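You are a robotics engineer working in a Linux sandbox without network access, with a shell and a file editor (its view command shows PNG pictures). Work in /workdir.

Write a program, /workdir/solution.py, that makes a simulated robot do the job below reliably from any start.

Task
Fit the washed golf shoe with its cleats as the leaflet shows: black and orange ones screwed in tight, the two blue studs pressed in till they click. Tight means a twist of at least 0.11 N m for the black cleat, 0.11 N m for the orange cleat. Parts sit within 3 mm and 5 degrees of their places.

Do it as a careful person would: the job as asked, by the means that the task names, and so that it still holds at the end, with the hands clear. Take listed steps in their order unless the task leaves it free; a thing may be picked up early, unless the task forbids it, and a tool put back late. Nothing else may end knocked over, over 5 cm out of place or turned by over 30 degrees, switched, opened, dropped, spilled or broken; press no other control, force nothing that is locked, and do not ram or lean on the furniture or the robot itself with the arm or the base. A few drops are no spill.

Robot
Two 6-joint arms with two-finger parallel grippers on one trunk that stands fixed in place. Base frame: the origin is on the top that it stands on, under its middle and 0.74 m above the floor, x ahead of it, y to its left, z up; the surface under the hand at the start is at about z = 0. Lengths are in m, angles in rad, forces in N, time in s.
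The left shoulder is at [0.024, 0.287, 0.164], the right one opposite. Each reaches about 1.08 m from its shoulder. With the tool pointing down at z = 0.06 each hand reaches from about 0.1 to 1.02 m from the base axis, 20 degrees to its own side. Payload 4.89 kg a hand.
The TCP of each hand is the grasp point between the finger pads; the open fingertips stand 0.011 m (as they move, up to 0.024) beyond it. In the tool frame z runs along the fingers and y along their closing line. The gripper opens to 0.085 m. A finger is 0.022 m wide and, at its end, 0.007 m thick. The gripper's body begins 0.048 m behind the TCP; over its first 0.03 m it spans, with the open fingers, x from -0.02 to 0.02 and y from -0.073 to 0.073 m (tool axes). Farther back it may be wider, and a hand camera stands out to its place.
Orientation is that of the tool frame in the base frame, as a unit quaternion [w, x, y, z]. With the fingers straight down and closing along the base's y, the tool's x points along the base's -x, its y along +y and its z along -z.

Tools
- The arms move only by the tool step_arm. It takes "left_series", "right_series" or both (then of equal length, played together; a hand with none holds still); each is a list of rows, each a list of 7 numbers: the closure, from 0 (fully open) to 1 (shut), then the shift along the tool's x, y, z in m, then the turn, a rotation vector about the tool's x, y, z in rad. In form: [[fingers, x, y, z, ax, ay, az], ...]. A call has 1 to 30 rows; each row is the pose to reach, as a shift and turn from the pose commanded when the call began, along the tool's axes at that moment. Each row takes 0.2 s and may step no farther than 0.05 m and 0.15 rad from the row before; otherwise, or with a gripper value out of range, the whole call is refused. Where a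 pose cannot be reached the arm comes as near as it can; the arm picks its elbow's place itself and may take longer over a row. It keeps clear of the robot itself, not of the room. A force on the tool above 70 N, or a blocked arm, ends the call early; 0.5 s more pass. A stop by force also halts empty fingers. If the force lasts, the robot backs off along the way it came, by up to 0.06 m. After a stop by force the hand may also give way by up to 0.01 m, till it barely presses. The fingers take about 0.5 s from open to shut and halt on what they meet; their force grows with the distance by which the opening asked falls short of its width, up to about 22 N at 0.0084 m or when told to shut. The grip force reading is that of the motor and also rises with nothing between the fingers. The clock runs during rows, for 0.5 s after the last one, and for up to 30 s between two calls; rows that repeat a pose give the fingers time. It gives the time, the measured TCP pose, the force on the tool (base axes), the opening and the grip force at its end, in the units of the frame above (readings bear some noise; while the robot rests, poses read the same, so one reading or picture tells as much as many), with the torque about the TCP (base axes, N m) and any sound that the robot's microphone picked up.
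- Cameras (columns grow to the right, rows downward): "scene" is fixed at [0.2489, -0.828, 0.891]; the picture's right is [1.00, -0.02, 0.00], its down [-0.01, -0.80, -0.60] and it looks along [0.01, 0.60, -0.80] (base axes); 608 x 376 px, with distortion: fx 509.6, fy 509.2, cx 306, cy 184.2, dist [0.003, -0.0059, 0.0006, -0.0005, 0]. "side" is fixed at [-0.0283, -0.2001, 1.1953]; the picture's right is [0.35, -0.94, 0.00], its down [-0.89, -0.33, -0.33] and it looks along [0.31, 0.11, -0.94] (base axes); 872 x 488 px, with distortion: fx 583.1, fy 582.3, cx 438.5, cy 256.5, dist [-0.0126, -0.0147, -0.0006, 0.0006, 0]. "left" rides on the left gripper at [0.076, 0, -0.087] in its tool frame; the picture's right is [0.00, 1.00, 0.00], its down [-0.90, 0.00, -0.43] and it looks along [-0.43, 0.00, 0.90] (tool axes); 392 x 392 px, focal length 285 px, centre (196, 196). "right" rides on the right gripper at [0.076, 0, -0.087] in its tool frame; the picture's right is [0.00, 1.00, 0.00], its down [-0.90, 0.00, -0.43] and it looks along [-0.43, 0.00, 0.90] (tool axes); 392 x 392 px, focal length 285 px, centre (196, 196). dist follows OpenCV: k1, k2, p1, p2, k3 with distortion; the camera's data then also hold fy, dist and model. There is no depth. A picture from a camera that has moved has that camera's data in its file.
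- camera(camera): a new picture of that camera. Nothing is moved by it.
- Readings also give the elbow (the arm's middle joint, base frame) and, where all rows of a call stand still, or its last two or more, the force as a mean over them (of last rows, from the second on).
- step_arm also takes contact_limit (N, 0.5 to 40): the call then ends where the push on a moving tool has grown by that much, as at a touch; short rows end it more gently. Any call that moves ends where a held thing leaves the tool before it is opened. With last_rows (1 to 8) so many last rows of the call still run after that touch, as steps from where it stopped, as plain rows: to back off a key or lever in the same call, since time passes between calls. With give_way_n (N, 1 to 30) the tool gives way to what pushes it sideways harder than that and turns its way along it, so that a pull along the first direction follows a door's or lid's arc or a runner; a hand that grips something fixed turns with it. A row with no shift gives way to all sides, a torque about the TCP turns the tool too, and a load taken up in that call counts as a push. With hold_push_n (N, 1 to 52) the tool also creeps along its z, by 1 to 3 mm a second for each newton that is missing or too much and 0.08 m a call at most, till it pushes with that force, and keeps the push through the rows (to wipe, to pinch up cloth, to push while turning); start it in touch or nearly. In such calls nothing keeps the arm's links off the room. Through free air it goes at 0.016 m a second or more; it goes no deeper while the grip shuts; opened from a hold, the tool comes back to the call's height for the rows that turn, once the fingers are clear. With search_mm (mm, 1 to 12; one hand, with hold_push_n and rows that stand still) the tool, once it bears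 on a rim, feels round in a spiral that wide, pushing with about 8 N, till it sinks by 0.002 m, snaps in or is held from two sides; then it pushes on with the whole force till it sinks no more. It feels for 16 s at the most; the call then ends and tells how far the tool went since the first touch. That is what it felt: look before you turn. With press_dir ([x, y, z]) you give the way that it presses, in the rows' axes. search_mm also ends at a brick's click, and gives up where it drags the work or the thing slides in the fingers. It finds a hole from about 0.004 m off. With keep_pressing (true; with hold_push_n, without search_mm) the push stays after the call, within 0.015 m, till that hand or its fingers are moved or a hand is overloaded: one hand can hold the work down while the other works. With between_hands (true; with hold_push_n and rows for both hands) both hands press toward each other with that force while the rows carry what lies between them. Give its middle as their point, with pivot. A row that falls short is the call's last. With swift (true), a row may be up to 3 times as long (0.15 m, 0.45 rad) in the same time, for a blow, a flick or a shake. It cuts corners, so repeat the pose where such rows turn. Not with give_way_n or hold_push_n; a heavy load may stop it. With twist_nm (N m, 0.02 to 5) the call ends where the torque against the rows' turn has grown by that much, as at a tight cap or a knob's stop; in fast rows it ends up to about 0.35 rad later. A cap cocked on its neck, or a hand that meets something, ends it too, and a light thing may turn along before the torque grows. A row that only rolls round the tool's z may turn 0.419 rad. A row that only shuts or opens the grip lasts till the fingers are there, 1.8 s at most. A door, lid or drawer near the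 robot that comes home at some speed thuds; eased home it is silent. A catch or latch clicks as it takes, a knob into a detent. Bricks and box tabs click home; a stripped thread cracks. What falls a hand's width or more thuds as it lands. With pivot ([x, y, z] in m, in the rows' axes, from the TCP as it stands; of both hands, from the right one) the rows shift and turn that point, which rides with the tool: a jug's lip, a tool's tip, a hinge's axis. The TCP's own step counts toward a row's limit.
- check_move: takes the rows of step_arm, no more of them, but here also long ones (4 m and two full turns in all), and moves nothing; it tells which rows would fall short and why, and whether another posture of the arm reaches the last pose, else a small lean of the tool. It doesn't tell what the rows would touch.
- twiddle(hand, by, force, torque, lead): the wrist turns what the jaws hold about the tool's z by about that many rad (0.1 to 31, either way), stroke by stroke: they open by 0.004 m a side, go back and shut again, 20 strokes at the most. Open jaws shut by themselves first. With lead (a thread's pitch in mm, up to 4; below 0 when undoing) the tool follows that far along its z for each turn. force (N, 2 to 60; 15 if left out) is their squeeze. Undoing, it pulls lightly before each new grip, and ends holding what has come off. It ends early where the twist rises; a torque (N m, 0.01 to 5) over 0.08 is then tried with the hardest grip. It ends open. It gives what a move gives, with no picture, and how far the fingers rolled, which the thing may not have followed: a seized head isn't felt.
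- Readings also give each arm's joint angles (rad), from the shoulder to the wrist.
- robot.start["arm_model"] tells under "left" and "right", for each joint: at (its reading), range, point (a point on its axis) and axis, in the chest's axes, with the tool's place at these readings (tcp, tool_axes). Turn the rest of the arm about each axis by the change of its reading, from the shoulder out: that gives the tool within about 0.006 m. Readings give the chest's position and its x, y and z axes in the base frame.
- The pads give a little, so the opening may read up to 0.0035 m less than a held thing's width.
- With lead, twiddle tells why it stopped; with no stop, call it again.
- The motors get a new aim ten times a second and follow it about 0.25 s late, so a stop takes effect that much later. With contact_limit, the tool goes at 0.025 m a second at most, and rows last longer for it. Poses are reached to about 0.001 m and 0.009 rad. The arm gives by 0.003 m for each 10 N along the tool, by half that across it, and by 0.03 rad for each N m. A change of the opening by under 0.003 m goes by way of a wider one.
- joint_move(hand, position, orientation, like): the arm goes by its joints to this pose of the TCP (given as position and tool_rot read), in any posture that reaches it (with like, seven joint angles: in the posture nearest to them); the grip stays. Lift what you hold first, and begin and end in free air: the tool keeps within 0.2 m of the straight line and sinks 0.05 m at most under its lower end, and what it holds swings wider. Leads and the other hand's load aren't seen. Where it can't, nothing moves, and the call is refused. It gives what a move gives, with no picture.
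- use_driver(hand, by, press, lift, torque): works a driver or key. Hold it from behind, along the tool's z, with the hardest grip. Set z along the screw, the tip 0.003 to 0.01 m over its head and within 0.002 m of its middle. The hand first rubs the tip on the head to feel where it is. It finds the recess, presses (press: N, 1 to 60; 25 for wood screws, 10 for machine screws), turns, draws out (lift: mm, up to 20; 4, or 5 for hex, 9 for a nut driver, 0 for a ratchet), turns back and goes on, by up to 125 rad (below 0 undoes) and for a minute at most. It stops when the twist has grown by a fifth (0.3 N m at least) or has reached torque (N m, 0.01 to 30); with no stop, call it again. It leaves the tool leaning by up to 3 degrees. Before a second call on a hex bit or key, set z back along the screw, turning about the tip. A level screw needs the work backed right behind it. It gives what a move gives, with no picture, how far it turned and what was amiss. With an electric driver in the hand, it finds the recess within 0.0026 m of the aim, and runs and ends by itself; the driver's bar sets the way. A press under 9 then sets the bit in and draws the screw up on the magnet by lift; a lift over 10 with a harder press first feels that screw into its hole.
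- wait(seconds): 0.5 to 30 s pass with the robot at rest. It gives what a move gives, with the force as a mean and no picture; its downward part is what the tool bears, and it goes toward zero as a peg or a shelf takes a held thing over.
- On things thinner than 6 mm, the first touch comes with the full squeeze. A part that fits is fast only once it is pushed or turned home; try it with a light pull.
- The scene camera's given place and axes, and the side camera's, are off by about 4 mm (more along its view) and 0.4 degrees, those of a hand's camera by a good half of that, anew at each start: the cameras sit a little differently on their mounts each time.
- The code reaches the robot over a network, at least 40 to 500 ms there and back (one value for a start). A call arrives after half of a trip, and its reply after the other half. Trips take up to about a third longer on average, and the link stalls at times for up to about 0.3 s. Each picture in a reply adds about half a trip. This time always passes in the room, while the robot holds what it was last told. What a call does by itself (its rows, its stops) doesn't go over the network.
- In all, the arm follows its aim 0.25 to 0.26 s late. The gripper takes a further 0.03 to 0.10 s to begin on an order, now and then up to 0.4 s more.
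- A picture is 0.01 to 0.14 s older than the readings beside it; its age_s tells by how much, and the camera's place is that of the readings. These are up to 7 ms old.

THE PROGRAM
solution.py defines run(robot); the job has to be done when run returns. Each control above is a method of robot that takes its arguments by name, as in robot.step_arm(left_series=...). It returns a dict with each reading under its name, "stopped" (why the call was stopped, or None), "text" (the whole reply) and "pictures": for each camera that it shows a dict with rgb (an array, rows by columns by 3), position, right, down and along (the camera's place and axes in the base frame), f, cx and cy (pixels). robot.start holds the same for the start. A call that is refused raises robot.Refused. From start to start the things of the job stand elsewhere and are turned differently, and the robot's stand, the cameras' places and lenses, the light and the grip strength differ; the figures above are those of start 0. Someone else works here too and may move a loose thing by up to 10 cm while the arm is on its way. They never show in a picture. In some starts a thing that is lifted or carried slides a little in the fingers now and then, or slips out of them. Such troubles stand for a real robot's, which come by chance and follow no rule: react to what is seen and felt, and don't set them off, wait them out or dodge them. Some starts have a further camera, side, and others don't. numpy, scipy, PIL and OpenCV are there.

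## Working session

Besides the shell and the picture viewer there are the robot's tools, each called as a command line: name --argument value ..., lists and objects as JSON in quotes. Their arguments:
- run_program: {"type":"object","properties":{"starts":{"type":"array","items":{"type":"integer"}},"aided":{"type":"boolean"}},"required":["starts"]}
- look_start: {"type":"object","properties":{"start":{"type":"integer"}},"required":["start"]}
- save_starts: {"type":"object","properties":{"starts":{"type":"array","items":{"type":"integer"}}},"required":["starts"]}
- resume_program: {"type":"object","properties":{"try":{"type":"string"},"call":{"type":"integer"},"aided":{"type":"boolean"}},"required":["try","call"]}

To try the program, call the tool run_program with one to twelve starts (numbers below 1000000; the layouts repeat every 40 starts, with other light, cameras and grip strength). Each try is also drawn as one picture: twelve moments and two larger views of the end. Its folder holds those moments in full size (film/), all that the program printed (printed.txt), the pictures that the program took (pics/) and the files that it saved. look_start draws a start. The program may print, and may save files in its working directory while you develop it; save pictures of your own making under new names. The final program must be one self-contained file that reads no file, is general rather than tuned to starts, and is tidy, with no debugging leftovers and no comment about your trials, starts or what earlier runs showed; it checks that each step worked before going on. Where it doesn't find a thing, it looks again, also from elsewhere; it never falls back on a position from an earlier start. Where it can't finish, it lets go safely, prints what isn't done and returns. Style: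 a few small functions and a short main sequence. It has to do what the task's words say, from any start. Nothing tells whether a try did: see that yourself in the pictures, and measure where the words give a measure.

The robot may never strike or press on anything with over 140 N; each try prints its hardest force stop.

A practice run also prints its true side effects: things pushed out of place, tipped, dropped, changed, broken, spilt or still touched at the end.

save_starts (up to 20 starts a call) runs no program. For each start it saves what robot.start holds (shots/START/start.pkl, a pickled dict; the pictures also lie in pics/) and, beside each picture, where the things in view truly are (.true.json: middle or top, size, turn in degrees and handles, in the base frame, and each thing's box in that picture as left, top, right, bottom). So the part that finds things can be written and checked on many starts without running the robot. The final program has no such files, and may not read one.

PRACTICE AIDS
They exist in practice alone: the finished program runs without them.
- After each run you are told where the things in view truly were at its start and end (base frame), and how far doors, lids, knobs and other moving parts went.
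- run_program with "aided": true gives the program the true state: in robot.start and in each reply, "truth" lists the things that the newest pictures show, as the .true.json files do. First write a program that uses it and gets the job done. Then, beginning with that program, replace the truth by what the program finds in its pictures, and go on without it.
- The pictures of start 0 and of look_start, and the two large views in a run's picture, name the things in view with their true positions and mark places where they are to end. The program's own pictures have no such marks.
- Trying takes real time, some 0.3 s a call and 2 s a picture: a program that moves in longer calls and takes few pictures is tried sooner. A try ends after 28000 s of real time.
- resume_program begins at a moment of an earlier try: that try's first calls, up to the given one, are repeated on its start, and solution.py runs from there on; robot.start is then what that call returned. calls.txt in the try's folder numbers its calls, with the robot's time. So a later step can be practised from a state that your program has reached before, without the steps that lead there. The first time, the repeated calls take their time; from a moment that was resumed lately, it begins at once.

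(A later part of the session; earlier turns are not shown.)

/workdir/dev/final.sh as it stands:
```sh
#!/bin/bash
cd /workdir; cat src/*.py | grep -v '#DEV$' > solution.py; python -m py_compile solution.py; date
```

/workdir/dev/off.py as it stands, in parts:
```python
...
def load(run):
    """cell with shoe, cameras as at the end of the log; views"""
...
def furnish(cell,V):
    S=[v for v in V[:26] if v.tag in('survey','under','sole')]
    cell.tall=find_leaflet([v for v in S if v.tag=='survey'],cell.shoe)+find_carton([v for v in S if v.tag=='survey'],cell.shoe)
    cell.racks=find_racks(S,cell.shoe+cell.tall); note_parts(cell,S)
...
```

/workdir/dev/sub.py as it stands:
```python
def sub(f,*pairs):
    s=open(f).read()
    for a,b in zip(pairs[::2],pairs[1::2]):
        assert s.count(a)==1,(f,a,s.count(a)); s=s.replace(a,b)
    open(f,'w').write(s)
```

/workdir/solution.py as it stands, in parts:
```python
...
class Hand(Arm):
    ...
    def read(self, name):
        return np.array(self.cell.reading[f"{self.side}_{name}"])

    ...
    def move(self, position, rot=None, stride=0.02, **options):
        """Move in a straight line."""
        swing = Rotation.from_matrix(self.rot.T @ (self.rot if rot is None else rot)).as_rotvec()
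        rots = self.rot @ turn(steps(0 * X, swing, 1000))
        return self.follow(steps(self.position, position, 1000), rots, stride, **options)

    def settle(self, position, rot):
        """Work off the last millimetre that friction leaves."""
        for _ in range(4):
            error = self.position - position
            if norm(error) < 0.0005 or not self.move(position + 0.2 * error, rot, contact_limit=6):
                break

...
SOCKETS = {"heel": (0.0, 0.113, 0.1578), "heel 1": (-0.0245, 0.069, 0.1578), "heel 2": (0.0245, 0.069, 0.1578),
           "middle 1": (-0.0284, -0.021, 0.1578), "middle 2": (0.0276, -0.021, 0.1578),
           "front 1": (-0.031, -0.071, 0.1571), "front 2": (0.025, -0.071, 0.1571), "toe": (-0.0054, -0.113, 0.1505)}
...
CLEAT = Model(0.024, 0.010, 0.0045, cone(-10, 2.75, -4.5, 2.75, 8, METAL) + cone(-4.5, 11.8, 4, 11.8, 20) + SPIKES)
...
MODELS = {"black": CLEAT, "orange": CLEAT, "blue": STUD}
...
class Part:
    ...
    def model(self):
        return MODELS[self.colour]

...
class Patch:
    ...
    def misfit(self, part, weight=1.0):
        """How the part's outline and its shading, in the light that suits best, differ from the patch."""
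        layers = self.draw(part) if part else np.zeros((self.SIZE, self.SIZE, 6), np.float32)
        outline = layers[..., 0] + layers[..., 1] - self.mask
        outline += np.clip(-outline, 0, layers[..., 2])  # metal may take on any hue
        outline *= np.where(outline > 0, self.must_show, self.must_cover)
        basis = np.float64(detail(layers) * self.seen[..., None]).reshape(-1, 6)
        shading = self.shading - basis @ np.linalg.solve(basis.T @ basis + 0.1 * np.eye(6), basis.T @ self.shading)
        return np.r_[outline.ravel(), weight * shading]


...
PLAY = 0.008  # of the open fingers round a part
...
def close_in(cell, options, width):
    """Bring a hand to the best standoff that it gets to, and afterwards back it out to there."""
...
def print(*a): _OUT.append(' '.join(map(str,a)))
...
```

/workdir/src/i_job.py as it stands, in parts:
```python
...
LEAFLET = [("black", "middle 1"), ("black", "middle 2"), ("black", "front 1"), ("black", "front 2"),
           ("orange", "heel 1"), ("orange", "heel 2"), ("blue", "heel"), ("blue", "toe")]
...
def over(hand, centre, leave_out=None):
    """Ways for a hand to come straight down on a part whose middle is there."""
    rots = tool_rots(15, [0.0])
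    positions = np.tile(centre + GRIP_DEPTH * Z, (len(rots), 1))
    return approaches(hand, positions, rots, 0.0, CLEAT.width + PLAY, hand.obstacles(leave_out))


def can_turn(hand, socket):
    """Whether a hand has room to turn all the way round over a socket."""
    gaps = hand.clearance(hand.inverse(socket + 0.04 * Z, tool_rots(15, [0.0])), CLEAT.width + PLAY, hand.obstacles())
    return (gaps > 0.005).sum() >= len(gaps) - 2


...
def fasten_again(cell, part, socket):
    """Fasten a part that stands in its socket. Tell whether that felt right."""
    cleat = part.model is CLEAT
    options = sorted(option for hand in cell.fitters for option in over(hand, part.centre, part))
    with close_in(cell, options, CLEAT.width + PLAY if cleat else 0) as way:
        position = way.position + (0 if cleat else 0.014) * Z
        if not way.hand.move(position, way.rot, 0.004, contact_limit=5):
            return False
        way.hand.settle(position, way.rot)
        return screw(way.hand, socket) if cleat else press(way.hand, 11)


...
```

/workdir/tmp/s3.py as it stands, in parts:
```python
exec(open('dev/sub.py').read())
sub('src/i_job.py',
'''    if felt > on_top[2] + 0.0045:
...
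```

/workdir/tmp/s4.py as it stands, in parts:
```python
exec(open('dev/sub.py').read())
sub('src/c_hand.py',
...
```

run_program --starts '[181,182,185,186,187,189,191,193,197,179,183,194]'

```text
start 181: the program ran to its end; ended at 1662 s after 481 calls; force stops 0; side effects: none; picture: runs/033_start181/film.png
truly, at the start (base frame, m): black cleat middle [0.217, 0.178, 0.01], turned 111.0 degrees; black cleat middle [0.256, -0.043, 0.01], turned -135.0 degrees; black cleat middle [0.314, -0.135, 0.01], turned -157.0 degrees; black cleat middle [0.23, 0.022, 0.01], turned 148.0 degrees; orange cleat middle [0.188, -0.077, 0.01], turned 36.0 degrees; orange cleat middle [0.363, -0.33, 0.01], turned -45.0 degrees; blue push-in stud middle [0.399, 0.161, 0.009], turned 12.0 degrees; blue push-in stud middle [0.394, 0.066, 0.009], turned -115.0 degrees; golf shoe middle [0.308, 0.019, 0.105], turned -90.0 degrees; leaflet middle [0.581, -0.259, 0.133], turned -90.0 degrees; shoelace carton middle [0.618, 0.59, 0.03], turned -97.0 degrees
truly, at the end (base frame, m): black cleat middle [0.28, -0.002, 0.162], turned 128.0 degrees; black cleat middle [0.277, -0.052, 0.161], turned 153.0 degrees; black cleat middle [0.333, -0.052, 0.161], turned 99.0 degrees; black cleat middle [0.336, -0.002, 0.162], turned -66.0 degrees; orange cleat middle [0.283, 0.088, 0.162], turned 37.0 degrees; orange cleat middle [0.332, 0.088, 0.162], turned -19.0 degrees; blue push-in stud middle [0.308, 0.132, 0.161], turned -3.0 degrees; blue push-in stud middle [0.303, -0.094, 0.154], turned -142.0 degrees
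All cleats and studs are fitted.

start 182: the program ran to its end; ended at 1815 s after 476 calls; force stops 0; side effects: none; picture: runs/033_start182/film.png
truly, at the start (base frame, m): black cleat middle [0.045, 0.128, 0.01], turned 51.0 degrees; black cleat middle [0.154, 0.215, 0.01], turned -66.0 degrees; black cleat middle [0.174, -0.077, 0.01], turned -42.0 degrees; black cleat middle [0.334, -0.17, 0.01], turned -21.0 degrees; orange cleat middle [0.399, 0.154, 0.01], turned 12.0 degrees; orange cleat middle [0.289, -0.137, 0.01], turned -99.0 degrees; blue push-in stud middle [0.351, 0.101, 0.009], turned -136.0 degrees; blue push-in stud middle [0.164, 0.014, 0.009], turned -75.0 degrees; leaflet middle [0.483, -0.229, 0.133], turned -85.0 degrees; shoelace carton middle [0.568, 0.54, 0.03], turned -97.0 degrees; golf shoe middle [0.258, -0.031, 0.105], turned -90.0 degrees
truly, at the end (base frame, m): black cleat middle [0.23, -0.052, 0.162], turned 65.0 degrees; black cleat middle [0.286, -0.052, 0.162], turned -99.0 degrees; black cleat middle [0.227, -0.102, 0.161], turned -53.0 degrees; black cleat middle [0.283, -0.102, 0.161], turned -22.0 degrees; orange cleat middle [0.233, 0.038, 0.162], turned -6.0 degrees; orange cleat middle [0.282, 0.038, 0.162], turned -100.0 degrees; blue push-in stud middle [0.258, 0.082, 0.161], turned -143.0 degrees; blue push-in stud middle [0.253, -0.144, 0.154], turned -97.0 degrees
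All cleats and studs are fitted.

start 185: the program ran to its end; ended at 1550 s after 411 calls; force stops 0; side effects: none; picture: runs/033_start185/film.png
truly, at the start (base frame, m): black cleat middle [0.441, 0.267, 0.01], turned -170.0 degrees; black cleat middle [0.219, -0.15, 0.01], turned -88.0 degrees; black cleat middle [0.358, -0.261, 0.01], turned 141.0 degrees; black cleat middle [0.339, -0.193, 0.01], turned 158.0 degrees; orange cleat middle [0.11, 0.07, 0.01], turned 119.0 degrees; orange cleat middle [0.143, -0.127, 0.01], turned 80.0 degrees; blue push-in stud middle [0.199, -0.088, 0.009], turned -119.0 degrees; blue push-in stud middle [0.168, -0.379, 0.009], turned 25.0 degrees; leaflet middle [0.579, -0.384, 0.133], turned -100.0 degrees; golf shoe middle [0.308, -0.081, 0.105], turned -90.0 degrees
truly, at the end (base frame, m): black cleat middle [0.28, -0.102, 0.162], turned 110.0 degrees; black cleat middle [0.333, -0.152, 0.161], turned -95.0 degrees; black cleat middle [0.336, -0.102, 0.162], turned 121.0 degrees; black cleat middle [0.277, -0.152, 0.161], turned -167.0 degrees; orange cleat middle [0.283, -0.012, 0.162], turned 93.0 degrees; orange cleat middle [0.332, -0.012, 0.162], turned 85.0 degrees; blue push-in stud middle [0.308, 0.032, 0.161], turned -111.0 degrees; blue push-in stud middle [0.303, -0.194, 0.154], turned 48.0 degrees
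All cleats and studs are fitted.

start 186: the program ran to its end; ended at 1450 s after 419 calls; force stops 0; side effects: none; picture: runs/033_start186/film.png
truly, at the start (base frame, m): black cleat middle [0.34, -0.143, 0.01], turned 66.0 degrees; black cleat middle [0.131, -0.103, 0.01], turned -33.0 degrees; black cleat middle [0.359, -0.265, 0.01], turned -31.0 degrees; black cleat middle [0.273, -0.425, 0.01], turned -8.0 degrees; orange cleat middle [0.272, 0.299, 0.01], turned 56.0 degrees; orange cleat middle [0.224, -0.22, 0.01], turned -144.0 degrees; blue push-in stud middle [0.362, 0.174, 0.009], turned 131.0 degrees; blue push-in stud middle [0.273, -0.239, 0.009], turned 63.0 degrees; leaflet middle [0.597, -0.393, 0.133], turned -85.0 degrees; golf shoe middle [0.308, -0.081, 0.105], turned -90.0 degrees; stud rack middle [0.288, -0.345, 0.007], turned -90.0 degrees
truly, at the end (base frame, m): black cleat middle [0.333, -0.152, 0.161], turned 113.0 degrees; black cleat middle [0.28, -0.102, 0.162], turned -58.0 degrees; black cleat middle [0.336, -0.102, 0.162], turned -50.0 degrees; black cleat middle [0.277, -0.152, 0.161], turned 3.0 degrees; orange cleat middle [0.283, -0.012, 0.162], turned 43.0 degrees; orange cleat middle [0.332, -0.012, 0.162], turned -172.0 degrees; blue push-in stud middle [0.308, 0.032, 0.161], turned 116.0 degrees; blue push-in stud middle [0.303, -0.194, 0.154], turned 178.0 degrees
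All cleats and studs are fitted.

start 187: the program ran to its end; ended at 1293 s after 391 calls; force stops 0; side effects: none; picture: runs/033_start187/film.png
truly, at the start (base frame, m): black cleat middle [0.134, -0.059, 0.01], turned 159.0 degrees; black cleat middle [0.175, 0.178, 0.01], turned 57.0 degrees; black cleat middle [0.334, -0.221, 0.01], turned -34.0 degrees; black cleat middle [0.417, -0.152, 0.01], turned -71.0 degrees; orange cleat middle [0.406, 0.274, 0.01], turned 127.0 degrees; orange cleat middle [0.185, -0.126, 0.01], turned -63.0 degrees; blue push-in stud middle [0.331, 0.275, 0.009], turned 132.0 degrees; blue push-in stud middle [0.368, -0.274, 0.009], turned 72.0 degrees; golf shoe middle [0.308, -0.081, 0.105], turned -90.0 degrees; shoelace carton middle [0.618, 0.49, 0.03], turned -97.0 degrees; cleat rack middle [0.288, 0.185, 0.007], turned -90.0 degrees
truly, at the end (base frame, m): black cleat middle [0.336, -0.102, 0.162], turned 149.0 degrees; black cleat middle [0.277, -0.152, 0.161], turned 21.0 degrees; black cleat middle [0.333, -0.152, 0.161], turned 87.0 degrees; black cleat middle [0.28, -0.102, 0.162], turned -138.0 degrees; orange cleat middle [0.332, -0.012, 0.162], turned 74.0 degrees; orange cleat middle [0.283, -0.012, 0.162], turned -52.0 degrees; blue push-in stud middle [0.308, 0.032, 0.161], turned 88.0 degrees; blue push-in stud middle [0.303, -0.194, 0.154], turned 95.0 degrees
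All cleats and studs are fitted.

start 189: the program ran to its end; ended at 1367 s after 395 calls; force stops 0; side effects: none; picture: runs/033_start189/film.png
truly, at the start (base frame, m): black cleat middle [0.187, 0.31, 0.01], turned 157.0 degrees; black cleat middle [0.342, 0.427, 0.01], turned 96.0 degrees; black cleat middle [0.14, -0.235, 0.01], turned 19.0 degrees; black cleat middle [0.252, -0.005, 0.01], turned -161.0 degrees; orange cleat middle [0.445, 0.261, 0.01], turned -166.0 degrees; blue push-in stud middle [0.208, 0.205, 0.009], turned 105.0 degrees; blue push-in stud middle [0.194, -0.242, 0.009], turned 33.0 degrees; golf shoe middle [0.308, 0.019, 0.105], turned -90.0 degrees; shoelace carton middle [0.618, 0.59, 0.03], turned -97.0 degrees
truly, at the end (base frame, m): black cleat middle [0.336, -0.002, 0.162], turned 106.0 degrees; black cleat middle [0.28, -0.002, 0.162], turned 40.0 degrees; black cleat middle [0.277, -0.052, 0.161], turned 45.0 degrees; black cleat middle [0.333, -0.052, 0.161], turned -117.0 degrees; orange cleat middle [0.283, 0.088, 0.162], turned 170.0 degrees; orange cleat middle [0.332, 0.088, 0.162], turned -159.0 degrees; blue push-in stud middle [0.303, -0.094, 0.154], turned 59.0 degrees; blue push-in stud middle [0.308, 0.132, 0.161], turned 71.0 degrees
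All cleats and studs are fitted.

start 191: the program ran to its end; ended at 1537 s after 420 calls; force stops 0; side effects: none; picture: runs/033_start191/film.png
truly, at the start (base frame, m): black cleat middle [0.442, 0.13, 0.01], turned 48.0 degrees; black cleat middle [0.427, -0.063, 0.01], turned -70.0 degrees; black cleat middle [0.361, -0.156, 0.01], turned 170.0 degrees; black cleat middle [0.122, -0.165, 0.01], turned -112.0 degrees; orange cleat middle [0.121, -0.036, 0.01], turned 43.0 degrees; orange cleat middle [0.241, -0.158, 0.01], turned -150.0 degrees; blue push-in stud middle [0.219, 0.038, 0.009], turned 34.0 degrees; blue push-in stud middle [0.44, -0.34, 0.009], turned -97.0 degrees; leaflet middle [0.594, -0.325, 0.133], turned -87.0 degrees; golf shoe middle [0.308, -0.081, 0.105], turned -90.0 degrees; stud rack middle [0.288, -0.345, 0.007], turned -90.0 degrees
truly, at the end (base frame, m): black cleat middle [0.336, -0.102, 0.162], turned 37.0 degrees; black cleat middle [0.277, -0.152, 0.161], turned -80.0 degrees; black cleat middle [0.333, -0.152, 0.161], turned 176.0 degrees; black cleat middle [0.28, -0.102, 0.162], turned -99.0 degrees; orange cleat middle [0.283, -0.012, 0.162], turned 45.0 degrees; orange cleat middle [0.332, -0.012, 0.162], turned -97.0 degrees; blue push-in stud middle [0.303, -0.194, 0.154], turned 58.0 degrees; blue push-in stud middle [0.308, 0.032, 0.161], turned -43.0 degrees
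All cleats and studs are fitted.

start 193: the program ran to its end; ended at 1641 s after 426 calls; force stops 0; side effects: none; picture: runs/033_start193/film.png
truly, at the start (base frame, m): black cleat middle [0.219, 0.161, 0.01], turned -23.0 degrees; black cleat middle [0.169, 0.218, 0.01], turned 120.0 degrees; black cleat middle [0.262, -0.041, 0.01], turned 25.0 degrees; black cleat middle [0.14, -0.075, 0.01], turned -14.0 degrees; orange cleat middle [0.446, 0.108, 0.01], turned 106.0 degrees; orange cleat middle [0.181, -0.129, 0.01], turned -54.0 degrees; blue push-in stud middle [0.393, -0.015, 0.009], turned -148.0 degrees; blue push-in stud middle [0.083, -0.244, 0.009], turned 161.0 degrees; golf shoe middle [0.308, 0.019, 0.105], turned -90.0 degrees; leaflet middle [0.51, -0.407, 0.133], turned -81.0 degrees; cleat rack middle [0.288, 0.285, 0.007], turned -90.0 degrees; stud rack middle [0.288, -0.245, 0.007], turned -90.0 degrees
truly, at the end (base frame, m): black cleat middle [0.336, -0.002, 0.162], turned -14.0 degrees; black cleat middle [0.333, -0.052, 0.161], turned -165.0 degrees; black cleat middle [0.277, -0.052, 0.161], turned -56.0 degrees; black cleat middle [0.28, -0.002, 0.162], turned 2.0 degrees; orange cleat middle [0.283, 0.088, 0.162], turned 116.0 degrees; orange cleat middle [0.332, 0.088, 0.162], turned -16.0 degrees; blue push-in stud middle [0.303, -0.094, 0.154], turned -175.0 degrees; blue push-in stud middle [0.308, 0.132, 0.161], turned -161.0 degrees
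Trying again: the fingers missed the black part.
All cleats and studs are fitted.

start 197: the program ran to its end; ended at 1324 s after 363 calls; force stops 0; side effects: none; picture: runs/033_start197/film.png
truly, at the start (base frame, m): black cleat middle [0.173, 0.101, 0.01], turned -176.0 degrees; black cleat middle [0.219, 0.396, 0.01], turned -133.0 degrees; black cleat middle [0.104, -0.157, 0.01], turned -174.0 degrees; black cleat middle [0.402, -0.061, 0.01], turned -173.0 degrees; orange cleat middle [0.075, 0.146, 0.01], turned 88.0 degrees; orange cleat middle [0.353, -0.043, 0.01], turned 178.0 degrees; blue push-in stud middle [0.48, 0.161, 0.009], turned 34.0 degrees; blue push-in stud middle [0.201, -0.119, 0.009], turned -146.0 degrees; golf shoe middle [0.308, 0.019, 0.105], turned -90.0 degrees; leaflet middle [0.544, -0.279, 0.133], turned -92.0 degrees
truly, at the end (base frame, m): black cleat middle [0.336, -0.002, 0.162], turned 167.0 degrees; black cleat middle [0.277, -0.052, 0.161], turned 164.0 degrees; black cleat middle [0.28, -0.002, 0.162], turned -157.0 degrees; black cleat middle [0.333, -0.052, 0.161], turned 170.0 degrees; orange cleat middle [0.283, 0.088, 0.162], turned 97.0 degrees; orange cleat middle [0.332, 0.088, 0.162], turned 155.0 degrees; blue push-in stud middle [0.308, 0.132, 0.161], turned 42.0 degrees; blue push-in stud middle [0.303, -0.094, 0.154], turned -153.0 degrees
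All cleats and studs are fitted.

start 179: the program ran to its end; ended at 1854 s after 568 calls; force stops 0; side effects: none; picture: runs/033_start179/film.png
truly, at the start (base frame, m): black cleat middle [0.427, 0.24, 0.011], turned 90.0 degrees; black cleat middle [0.443, -0.012, 0.01], turned -17.0 degrees; black cleat middle [0.24, -0.163, 0.01], turned 93.0 degrees; black cleat middle [0.342, -0.056, 0.01], turned -128.0 degrees; orange cleat middle [0.131, 0.174, 0.01], turned -129.0 degrees; orange cleat middle [0.269, -0.068, 0.01], turned 102.0 degrees; blue push-in stud middle [0.225, 0.124, 0.009], turned 126.0 degrees; blue push-in stud middle [0.194, -0.081, 0.009], turned -136.0 degrees; golf shoe middle [0.308, 0.019, 0.105], turned -90.0 degrees; shoelace carton middle [0.618, 0.59, 0.03], turned -97.0 degrees
truly, at the end (base frame, m): black cleat middle [0.333, -0.052, 0.161], turned 107.0 degrees; black cleat middle [0.28, -0.002, 0.162], turned -10.0 degrees; black cleat middle [0.336, -0.002, 0.162], turned 121.0 degrees; black cleat middle [0.277, -0.052, 0.161], turned 176.0 degrees; orange cleat middle [0.283, 0.088, 0.162], turned -148.0 degrees; orange cleat middle [0.332, 0.088, 0.162], turned -98.0 degrees; blue push-in stud middle [0.303, -0.094, 0.154], turned -49.0 degrees; blue push-in stud middle [0.308, 0.132, 0.161], turned -135.0 degrees
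Trying again: the orange part has slipped out of the fingers.
Trying again: the blue part has slipped out of the fingers.
All cleats and studs are fitted.

start 183: the program ran to its end; ended at 1651 s after 460 calls; force stops 0; side effects: none; picture: runs/033_start183/film.png
truly, at the start (base frame, m): black cleat middle [0.191, 0.184, 0.01], turned 97.0 degrees; black cleat middle [0.393, 0.293, 0.01], turned -133.0 degrees; black cleat middle [0.203, -0.002, 0.01], turned 105.0 degrees; black cleat middle [0.34, -0.099, 0.01], turned 33.0 degrees; orange cleat middle [0.48, 0.073, 0.01], turned 19.0 degrees; orange cleat middle [0.294, -0.317, 0.01], turned 121.0 degrees; blue push-in stud middle [0.223, 0.092, 0.009], turned -164.0 degrees; blue push-in stud middle [0.227, -0.308, 0.008], turned -20.0 degrees; golf shoe middle [0.308, 0.019, 0.105], turned -90.0 degrees; leaflet middle [0.592, -0.185, 0.133], turned -90.0 degrees; shoelace carton middle [0.618, 0.59, 0.03], turned -97.0 degrees; cleat rack middle [0.288, 0.285, 0.007], turned -90.0 degrees
truly, at the end (base frame, m): black cleat middle [0.336, -0.002, 0.162], turned 108.0 degrees; black cleat middle [0.277, -0.052, 0.161], turned 155.0 degrees; black cleat middle [0.28, -0.002, 0.162], turned 101.0 degrees; black cleat middle [0.333, -0.052, 0.161], turned 84.0 degrees; orange cleat middle [0.332, 0.088, 0.162], turned -14.0 degrees; orange cleat middle [0.283, 0.088, 0.162], turned 154.0 degrees; blue push-in stud middle [0.308, 0.132, 0.161], turned -154.0 degrees; blue push-in stud middle [0.303, -0.094, 0.154], turned 32.0 degrees
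All cleats and studs are fitted.

start 194: the program ran to its end; ended at 1527 s after 460 calls; force stops 0; side effects: none; picture: runs/033_start194/film.png
truly, at the start (base frame, m): black cleat middle [0.151, 0.01, 0.01], turned -1.0 degrees; black cleat middle [0.088, 0.148, 0.01], turned 169.0 degrees; black cleat middle [0.18, -0.2, 0.011], turned -30.0 degrees; black cleat middle [0.408, -0.009, 0.01], turned -50.0 degrees; orange cleat middle [0.094, 0.061, 0.01], turned -153.0 degrees; orange cleat middle [0.162, -0.106, 0.01], turned 30.0 degrees; blue push-in stud middle [0.235, -0.117, 0.009], turned 166.0 degrees; blue push-in stud middle [0.279, -0.21, 0.009], turned -36.0 degrees; golf shoe middle [0.258, -0.031, 0.105], turned -90.0 degrees; leaflet middle [0.496, -0.426, 0.133], turned -87.0 degrees; cleat rack middle [0.238, 0.235, 0.007], turned -90.0 degrees
truly, at the end (base frame, m): black cleat middle [0.227, -0.102, 0.161], turned -6.0 degrees; black cleat middle [0.286, -0.052, 0.162], turned 165.0 degrees; black cleat middle [0.283, -0.102, 0.161], turned -20.0 degrees; black cleat middle [0.23, -0.052, 0.162], turned -39.0 degrees; orange cleat middle [0.233, 0.038, 0.162], turned -173.0 degrees; orange cleat middle [0.282, 0.038, 0.162], turned 89.0 degrees; blue push-in stud middle [0.258, 0.082, 0.161], turned -85.0 degrees; blue push-in stud middle [0.253, -0.144, 0.154], turned 26.0 degrees
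All cleats and studs are fitted.
```

```bash
cd /workdir; cp -r src src_v033; grep -h "heard" runs/033_*/out.txt | sed 's/.*heard: //' | sed 's/ stopped.*//' | sort | uniq -c; for s in 193 179; do echo == $s; grep -B8 -A7 "^Trying" runs/033_start$s/out.txt | grep -v "^parts" | cut -c1-150; done; grep -h "held up\|no free\|refused\|effort" runs/033_*/out.txt | sort | uniq -c; for r in runs/033_*; do echo -n "$(grep -c '^  feel' $r/out.txt) "; done
```

```text
      2 pop
     26 snap
== 193
rack 0.81985605 [ 0.3 -0.2  0. ] 0.0
== black [279.6  -2.1 157.7] t=117.5
  fit black [168.9 218.3  10.2] tilt 1 score 0.59 22 2 
  close_in right cost 1.5 at [168.8 218.3  32.7] z [  -0.    0. -100.] t=177.7
    shows 24 off 0.5 [ 0.2  0.4 -0.5] score 0.75
  settled [ 0.  -0.2 -0.2]
  gripped 0.2 load [ 0.5  0.  22.3] [-0.  0. -1.] 25 
Trying again: the fingers missed the black part.
  fit black [288.3   2.2 150.3] tilt 69 score -0.24 26 2 
  fit black [262.  -40.5   9.9] tilt 1 score 0.66 28 2 
  close_in right cost 5.0 at [253.5 -42.6  29.5] z [ 55.5  14.3 -81.9] t=233.0
    shows 30 off 0.4 [-0.3  0.3  0.3] score 0.69
  settled [ 0.2 -0.   0.2]
  gripped 23.6 load [ 4.1  0.  21.4] [-0.6 -0.  -0.8] 31 
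  close_in right cost 1.9 at [ 301.5 -401.2   29.9] z [ -9.9 -56.4 -82. ] t=257.3
== 179
== orange [332.6  88.  157.7] t=1029.6
  fit orange [269.3 -67.   10. ] tilt 6 score 0.68 66 2 
  close_in right cost 5.2 at [259.8 -69.9  29.1] z [ 62.2  16.  -76.6] t=1068.8
    shows 68 off 0.4 [ 0.4 -0.3  1.1] score 0.67
  settled [-0.2  0.   0.2]
  gripped 23.6 load [ 4.2  0.  21.4] [-0.6  0.  -0.8] 69 
   [300|1089.5] step stopped in row 21 (right hand): the held thing left the tool; the commanded pose is now the measured one
   the right arm was held up on its way
Trying again: the orange part has slipped out of the fingers.
  fit orange [343.7  85.1 161.3] tilt 59 score -0.19 73 2 
  fit orange [539.5 -32.1   8.3] tilt 176 score 0.67 75 2 
  fit orange [539.1 -32.4   8.5] tilt 179 score 0.68 75 3 
  close_in right cost 11.1 at [530.5 -41.1  28. ] z [ 53.9  54.  -64.7] t=1156.8
    shows 78 off 0.5 [ 0.5  0.3 -0.4] score 0.65
  settled [-0.4 -0.  -0.2]
--
== blue [302.4 -94.  150.4] t=1580.6
  fit blue [224.9 123.8   8.5] tilt 2 score 0.61 104 2 
  close_in left cost 5.1 at [219.8 125.2  29.9] z [ 32.9  -9.2 -94. ] t=1610.7
    shows 106 off 0.5 [-0.3  0.5 -2.1] score 0.63
  settled [-0.2  0.1  0.4]
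  gripped 17.9 load [ 2.2  0.  22.3] [-0.3  0.  -0.9] 107 
   [478|1627.1] step stopped in row 11 (left hand): the held thing left the tool; the commanded pose is now the measured one
   the left arm was held up on its way
Trying again: the blue part has slipped out of the fingers.
  fit blue [305.8 -87.7 145.5] tilt 60 score -0.21 111 2 
  fit blue [163.  96.   9.] tilt 92 score 0.69 113 2 
  fit blue [162.8  96.4   8.9] tilt 92 score 0.69 113 3 
  close_in left cost 5.9 at [159.4  84.9  26.9] z [ 25.7  68.4 -68.2] t=1682.1
    shows 116 off 0.1 [ 0.  -0.4 -1.4] score 0.54
  settled [ 0.3 -0.1 -0.2]
      2    effort 1 3
      1    the left arm was held up on its way
      1    the right arm was held up on its way
16 16 16 16 16 16 16 16 16 16 16 16 
```

```bash
cd /workdir; grep -l "heard: pop" runs/033_*/out.txt; grep -h -B8 -A10 "heard: pop" runs/033_*/out.txt | cut -c1-170; grep -n "fit black" runs/033_start193/out.txt | cut -c1-100
```

```text
runs/033_start183/out.txt
runs/033_start185/out.txt
   push 0.4
   push 0.4
  feel [-0.2 -0.3  0.4] f [-0.8 -0.8  1.1]
   [393|1478.4] step heard: snap stopped in row 8 (right hand): the force on the tool changed by as much as was asked; the commanded pose now lies on the row's line, as f
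   push -5.8
   push -5.8
  feel [ 0.3  0.1 -5.8] f [ 2.4 -1.8  1.5]
  pressed [308.  131.7 183.2] f [ 0.5  0.2 -0.3]
   [396|1484.2] step heard: pop
  fit blue [307.1 132.3 160.6] tilt 2 score 0.46 97 2 
  fit blue [307.2 132.  160.8] tilt 0 score 0.49 97 3 
  close_in left cost 2.3 at [307.2 132.  183.3] z [   0.    0. -100.] t=1521.0
   [411|1530.1] step heard: snap stopped in row 10 (left hand): the force on the tool changed by as much as was asked; the commanded pose now lies on the row's line, as f
  pressed [307.8 131.8 194. ] f [-0.2  0.6  1. ]
  fit blue [307.9 131.8 160.7] tilt 3 score 0.54 100 2 
== blue [302.5 -94.2 150. ] t=1540.6
  fit blue [448.9 340.6   8.3] tilt 6 score 0.57 102 2 
  close_in right cost 1.8 at [448.8 340.5  30.9] z [   0.    0. -100.] t=1575.2
    shows 104 off 0.6 [-0.4 -0.5  1.4] score 0.72
--
   push 0.2
   push 0.2
  feel [-0.9  0.3  0.2] f [ 0.8 -0.3  1.9]
   [388|1480.0] step heard: snap stopped in row 8 (left hand): the force on the tool changed by as much as was asked; the commanded pose now lies on the row's line, as fa
   push -5.7
   push -5.7
  feel [ 0.   0.  -5.7] f [2.7 0.6 1.6]
  pressed [ 302.4 -193.9  176.5] f [ 2.9  0.8 -0.3]
   [391|1486.8] step heard: pop
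  fit blue [ 301.9 -194.   153.8] tilt 2 score 0.55 88 2 
  close_in right cost 24.5 at [ 301.9 -194.   176.3] z [   0.    0. -100.] t=1516.2
   [405|1529.3] step heard: snap stopped in row 9 (right hand): the force on the tool changed by as much as was asked; the commanded pose now lies on the row's line, as f
  pressed [ 302.6 -193.4  186.6] f [ 0.  -0.5  1.5]
  fit blue [ 302.4 -193.9  154.3] tilt 3 score 0.53 90 2 
All cleats and studs are fitted.
9:  fit black [168.9 218.3  10.2] tilt 1 score 0.59 22 2 
15:  fit black [288.3   2.2 150.3] tilt 69 score -0.24 26 2 
16:  fit black [262.  -40.5   9.9] tilt 1 score 0.66 28 2 
23:  fit black [140.  -75.5  10.4] tilt 1 score 0.65 32 2 
38:  fit black [279.4  -2.1 163. ] tilt 1 score 0.64 37 2 
40:  fit black [218.7 160.1  10.3] tilt 1 score 0.60 39 2 
55:  fit black [335.4  -2.  162.9] tilt 1 score 0.60 44 2 
57:  fit black [ 300.5 -410.1   10.8] tilt 0 score 0.64 46 2 
72:  fit black [276.8 -52.  161.8] tilt 1 score 0.57 51 2 
74:  fit black [171.  220.2  -4.4] tilt 84 score -46.40 53 2 
76:  fit black [301.5 195.9 170.3] tilt 32 score -2.49 58 2 
77:  fit black [172.2 162.3   9.7] tilt 31 score 0.64 60 2 
78:  fit black [172.2 162.1   9.8] tilt 30 score 0.68 60 3 
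85:  fit black [449.  250.6  10.5] tilt 1 score 0.66 65 2 
100:  fit black [332.7 -52.1 162.1] tilt 2 score 0.63 70 2 
```

```bash
cd /workdir; cat > tmp/s5.py <<'E'
exec(open('dev/sub.py').read())
sub('src/i_job.py',
'''    """Fasten a part that stands in its socket. Tell whether that felt right."""
    cleat = part.model is CLEAT
    options = sorted(option for hand in cell.fitters for option in over(hand, part.centre, part))
    with close_in(cell, options, CLEAT.width + PLAY if cleat else 0) as way:
        position = way.position + (0 if cleat else 0.014) * Z
        if not way.hand.move(position, way.rot, 0.004, contact_limit=5):
            return False
        way.hand.settle(position, way.rot)
''','''    """Fasten a part that stands in its socket, a stud with shut fingers from above. Tell whether that felt right."""
    cleat = part.model is CLEAT
    place = part.centre + (0 if cleat else 0.014) * Z
    options = sorted(option for hand in cell.fitters for option in over(hand, place, part))
    with close_in(cell, options, CLEAT.width + PLAY if cleat else 0) as way:
        if not way.hand.move(way.position, way.rot, 0.004, contact_limit=5):
            return False
        way.hand.settle(way.position, way.rot)
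''')
E
python tmp/s5.py; cat > tmp/t10.py <<'E'
exec(open('dev/off.py').read())
import io,contextlib
for run in ('033_start185','033_start183','033_start182'):
    with contextlib.redirect_stdout(io.StringIO()):
        cell,V=load('runs/'+run); furnish(cell,V)
    cell.parts=[]
    for colour,name in LEAFLET:
        s=cell.place(SOCKETS[name]); home=Part(colour,s+MODELS[colour].underside*Z)
        lift=0 if home.model is CLEAT else 0.014
        print(run[-3:],name,[(h.side[0],bool(can_turn(h,s)),round(over(h,home.centre+(lift-0.001)*Z,home)[0].cost,1),round(over(h,s+home.model.tip*Z)[0].cost,1)) for h in cell.hands])
        cell.fitted.append(home)
E
python tmp/t10.py | sed 's/np.float64//g'; dev/final.sh; grep -c DEV solution.py; sed -n '/-- the job/,$p' solution.py
```

```text
185 middle 1 [('r', True, (2.1), (1.1)), ('l', True, (2.1), (1.1))]
185 middle 2 [('r', True, (2.2), (1.1)), ('l', True, (2.1), (1.1))]
185 front 1 [('r', True, (2.5), (1.2)), ('l', True, (2.5), (1.2))]
185 front 2 [('r', True, (2.5), (1.2)), ('l', True, (2.5), (1.2))]
185 heel 1 [('r', True, (2.1), (1.1)), ('l', True, (2.1), (1.0))]
185 heel 2 [('r', True, (2.2), (1.1)), ('l', True, (2.1), (1.0))]
185 heel [('r', True, (0.8), (1.2)), ('l', True, (0.8), (1.1))]
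185 toe [('r', True, (1.2), (3.4)), ('l', True, (1.2), (3.4))]
183 middle 1 [('r', True, (2.4), (1.1)), ('l', True, (2.4), (1.1))]
183 middle 2 [('r', True, (2.4), (1.1)), ('l', True, (2.4), (1.1))]
183 front 1 [('r', True, (2.8), (1.2)), ('l', True, (2.8), (1.2))]
183 front 2 [('r', True, (2.8), (1.2)), ('l', True, (2.8), (1.2))]
183 heel 1 [('r', True, (2.4), (1.1)), ('l', True, (2.4), (1.1))]
183 heel 2 [('r', True, (2.4), (1.2)), ('l', True, (2.4), (1.1))]
183 heel [('r', True, (0.9), (1.2)), ('l', True, (0.9), (1.2))]
183 toe [('r', True, (1.3), (4.1)), ('l', True, (1.2), (4.0))]
182 middle 1 [('r', True, (2.2), (1.1)), ('l', True, (2.1), (1.0))]
182 middle 2 [('r', True, (2.2), (1.1)), ('l', True, (2.2), (1.0))]
182 front 1 [('r', True, (2.6), (1.2)), ('l', True, (2.6), (1.1))]
182 front 2 [('r', True, (2.6), (1.2)), ('l', True, (2.6), (1.1))]
182 heel 1 [('r', True, (2.2), (1.1)), ('l', True, (2.1), (1.0))]
182 heel 2 [('r', True, (2.2), (1.1)), ('l', True, (2.2), (1.0))]
182 heel [('r', True, (0.8), (1.2)), ('l', True, (0.8), (1.1))]
182 toe [('r', True, (1.2), (3.6)), ('l', True, (1.2), (3.6))]
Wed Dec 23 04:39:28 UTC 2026
0
# ---------------------------------------------------------------- the job

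LEAFLET = [("black", "middle 1"), ("black", "middle 2"), ("black", "front 1"), ("black", "front 2"),
           ("orange", "heel 1"), ("orange", "heel 2"), ("blue", "heel"), ("blue", "toe")]
TWIST = 0.2  # N m, well over the 0.11 that counts as tight
PITCH = 1.0  # mm
NUDGES = 0.0012 * np.array([0 * X, X, -X, Y, -Y, 2 * X, -2 * X])


def over(hand, centre, leave_out=None):
    """Ways for a hand to come straight down on a part whose middle is there."""
    rots = tool_rots(15, [0.0])
    positions = np.tile(centre + GRIP_DEPTH * Z, (len(rots), 1))
    return approaches(hand, positions, rots, 0.0, CLEAT.width + PLAY, hand.obstacles(leave_out))


def can_turn(hand, socket):
    """Whether a hand has room to turn all the way round over a socket."""
    gaps = hand.clearance(hand.inverse(socket + 0.04 * Z, tool_rots(15, [0.0])), CLEAT.width + PLAY, hand.obstacles())
    return (gaps > 0.005).sum() >= len(gaps) - 2


def check_shoe(cell):
    """A pop without a stud's snap before it means that the shoe is loose; then a pull would throw it over."""
    if cell.clicks < 0:
        if cell.active.load:
            let_go(cell.active)
        raise GiveUp("the shoe has come off its stand")


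def feel(hand, position, rot):
    """Come straight down through a place till the held part meets something, and tell the hand's height there."""
    hand.move(hand.position + max(0, position[2] + 0.005 - hand.position[2]) * Z, rot)
    hand.move(position + 0.005 * Z, rot, 0.005, contact_limit=6)
    hand.settle(position + 0.005 * Z, rot)
    for stride in (0.002, 0.001):  # the first stop may be only the jolt of the stem finding its hole
        hand.move(position - 0.008 * Z, rot, stride, contact_limit=4)
        check_shoe(hand.cell)
    hand.check_load()
    return hand.position[2]


def insert(hand, socket, rot):
    """Feel with the held part's stem for the top of a socket, and then, with a yielding grip, for its hole."""
    on_top = socket + hand.load.model.tip * Z - rot @ hand.load.centre
    felt = feel(hand, on_top + 0.0075 * rot @ Y, rot)
    if felt > on_top[2] + 0.0055:
        raise Trouble("something is in the way on the socket")
    on_top[2] = felt
    hand.set_width(hand.load.model.width - 0.0045)
    if not any(feel(hand, on_top + rot @ nudge, rot) < on_top[2] - 0.0015 for nudge in NUDGES):
        raise Trouble(f"the {hand.load.colour} part didn't go into its socket")


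def screw(hand, socket):
    """Turn the cleat between the fingers. Tell whether it got tight, with the fingertips clear of the socket."""
    for _ in range(2):
        text = hand.cell.call("twiddle", hand=hand.side, by=30, lead=PITCH, torque=TWIST)["text"]
        hand.load, hand.width = None, max(float(hand.read("opening")), CLEAT.width + PLAY)
        if "stopped" in text:
            break
    return "rose to the torque asked for" in text and hand.position[2] > socket[2] + FINGERTIP


def press(hand, force):
    """Press the stud under the hand home. Tell whether it has clicked in and not come out since."""
    hand.move(hand.position - 0.012 * Z, stride=0.001, contact_limit=force)
    if hand.load:
        let_go(hand)
    return hand.cell.clicks > 0


def fetch(cell, colour):
    """Get a part, straight along the fingers, into a hand that can work the socket. Return that hand."""
    for _ in range(5):
        part = find(cell, colour)
        hand = pick(cell, part)
        if hand in cell.fitters and part.upright and hand.load.axis[2] < -0.9995:
            return hand
        put_down(hand)
    raise Trouble(f"no {colour} part stands so that it can be picked up straight")


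def fit_new(cell, colour, socket):
    """Fetch a part, put it into the socket and fasten it. Tell whether that felt right."""
    hand = fetch(cell, colour)
    with close_in(cell, over(hand, socket + hand.load.model.tip * Z), 0) as way:
        if not shows(hand.look(), hand.load.carried(hand.position, hand.rot)):
            raise Trouble(f"the {colour} part has shifted in the fingers")
        insert(hand, socket, way.rot)
        return screw(hand, socket) if hand.load.model is CLEAT else press(hand, 6)


def fasten_again(cell, part, socket):
    """Fasten a part that stands in its socket, a stud with shut fingers from above. Tell whether that felt right."""
    cleat = part.model is CLEAT
    place = part.centre + (0 if cleat else 0.014) * Z
    options = sorted(option for hand in cell.fitters for option in over(hand, place, part))
    with close_in(cell, options, CLEAT.width + PLAY if cleat else 0) as way:
        if not way.hand.move(way.position, way.rot, 0.004, contact_limit=5):
            return False
        way.hand.settle(way.position, way.rot)
        return screw(way.hand, socket) if cleat else press(way.hand, 11)


def recover(cell):
    """Get the hand empty after trouble; if a part has fallen, look for it."""
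    hand = cell.active
    if hand.holds():
        put_down(hand)
    elif hand.load:
        let_go(hand)
        look_round(cell, hand.position)


def in_socket(cell, home):
    """The part that stands in a socket, or None. One that lies there loosely is noted."""
    seen = inspect(cell, home)
    if seen and seen.upright and norm((seen.centre - home.centre)[:2]) < 0.003:
        cell.parts = [part for part in cell.parts if not part.is_near(home)]
        return seen
    if seen and not any(map(seen.is_near, cell.parts + cell.fitted)):
        cell.parts.append(seen)
    return None


def fit_socket(cell, colour, socket):
    """Give a socket its part, and see that this sits flush."""
    home = Part(colour, socket + MODELS[colour].underside * Z)
    cell.fitters = [hand for hand in cell.hands if can_turn(hand, socket)] or cell.hands
    fast, cell.clicks = False, min(cell.clicks, 0)
    for attempt in range(24):
        try:
            recover(cell)
            check_shoe(cell)
            seen = in_socket(cell, home) if attempt or any(map(home.is_near, cell.parts)) else None
            if fast and seen and seen.centre[2] < home.centre[2] + 0.002:
                cell.fitted.append(home)
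                return
            fast = fasten_again(cell, seen or home, socket) if seen or fast else fit_new(cell, colour, socket)
        except Trouble as trouble:
            print(f"Trying again: {trouble}.")
    raise GiveUp(f"no {colour} part could be made fast")


def leave(cell):
    """Put down anything that is held and take the hands clear."""
    for _ in range(3):
        try:
            recover(cell)
            for hand in cell.hands:
                hand.park()
            return
        except Trouble as trouble:
            print(f"While clearing away: {trouble}.")


def run(robot):
    cell, to_do = Cell(robot), list(LEAFLET)
    try:
        survey(cell)
        for colour, name in LEAFLET:
            fit_socket(cell, colour, cell.place(SOCKETS[name]))
            to_do.pop(0)
    except (Trouble, GiveUp) as reason:
        print(f"Stopped: {reason}.")
    leave(cell)
    missing = ", ".join(f"{colour} in socket '{name}'" for colour, name in to_do)
    print(f"Not done: {missing}." if to_do else "All cleats and studs are fitted.")
```

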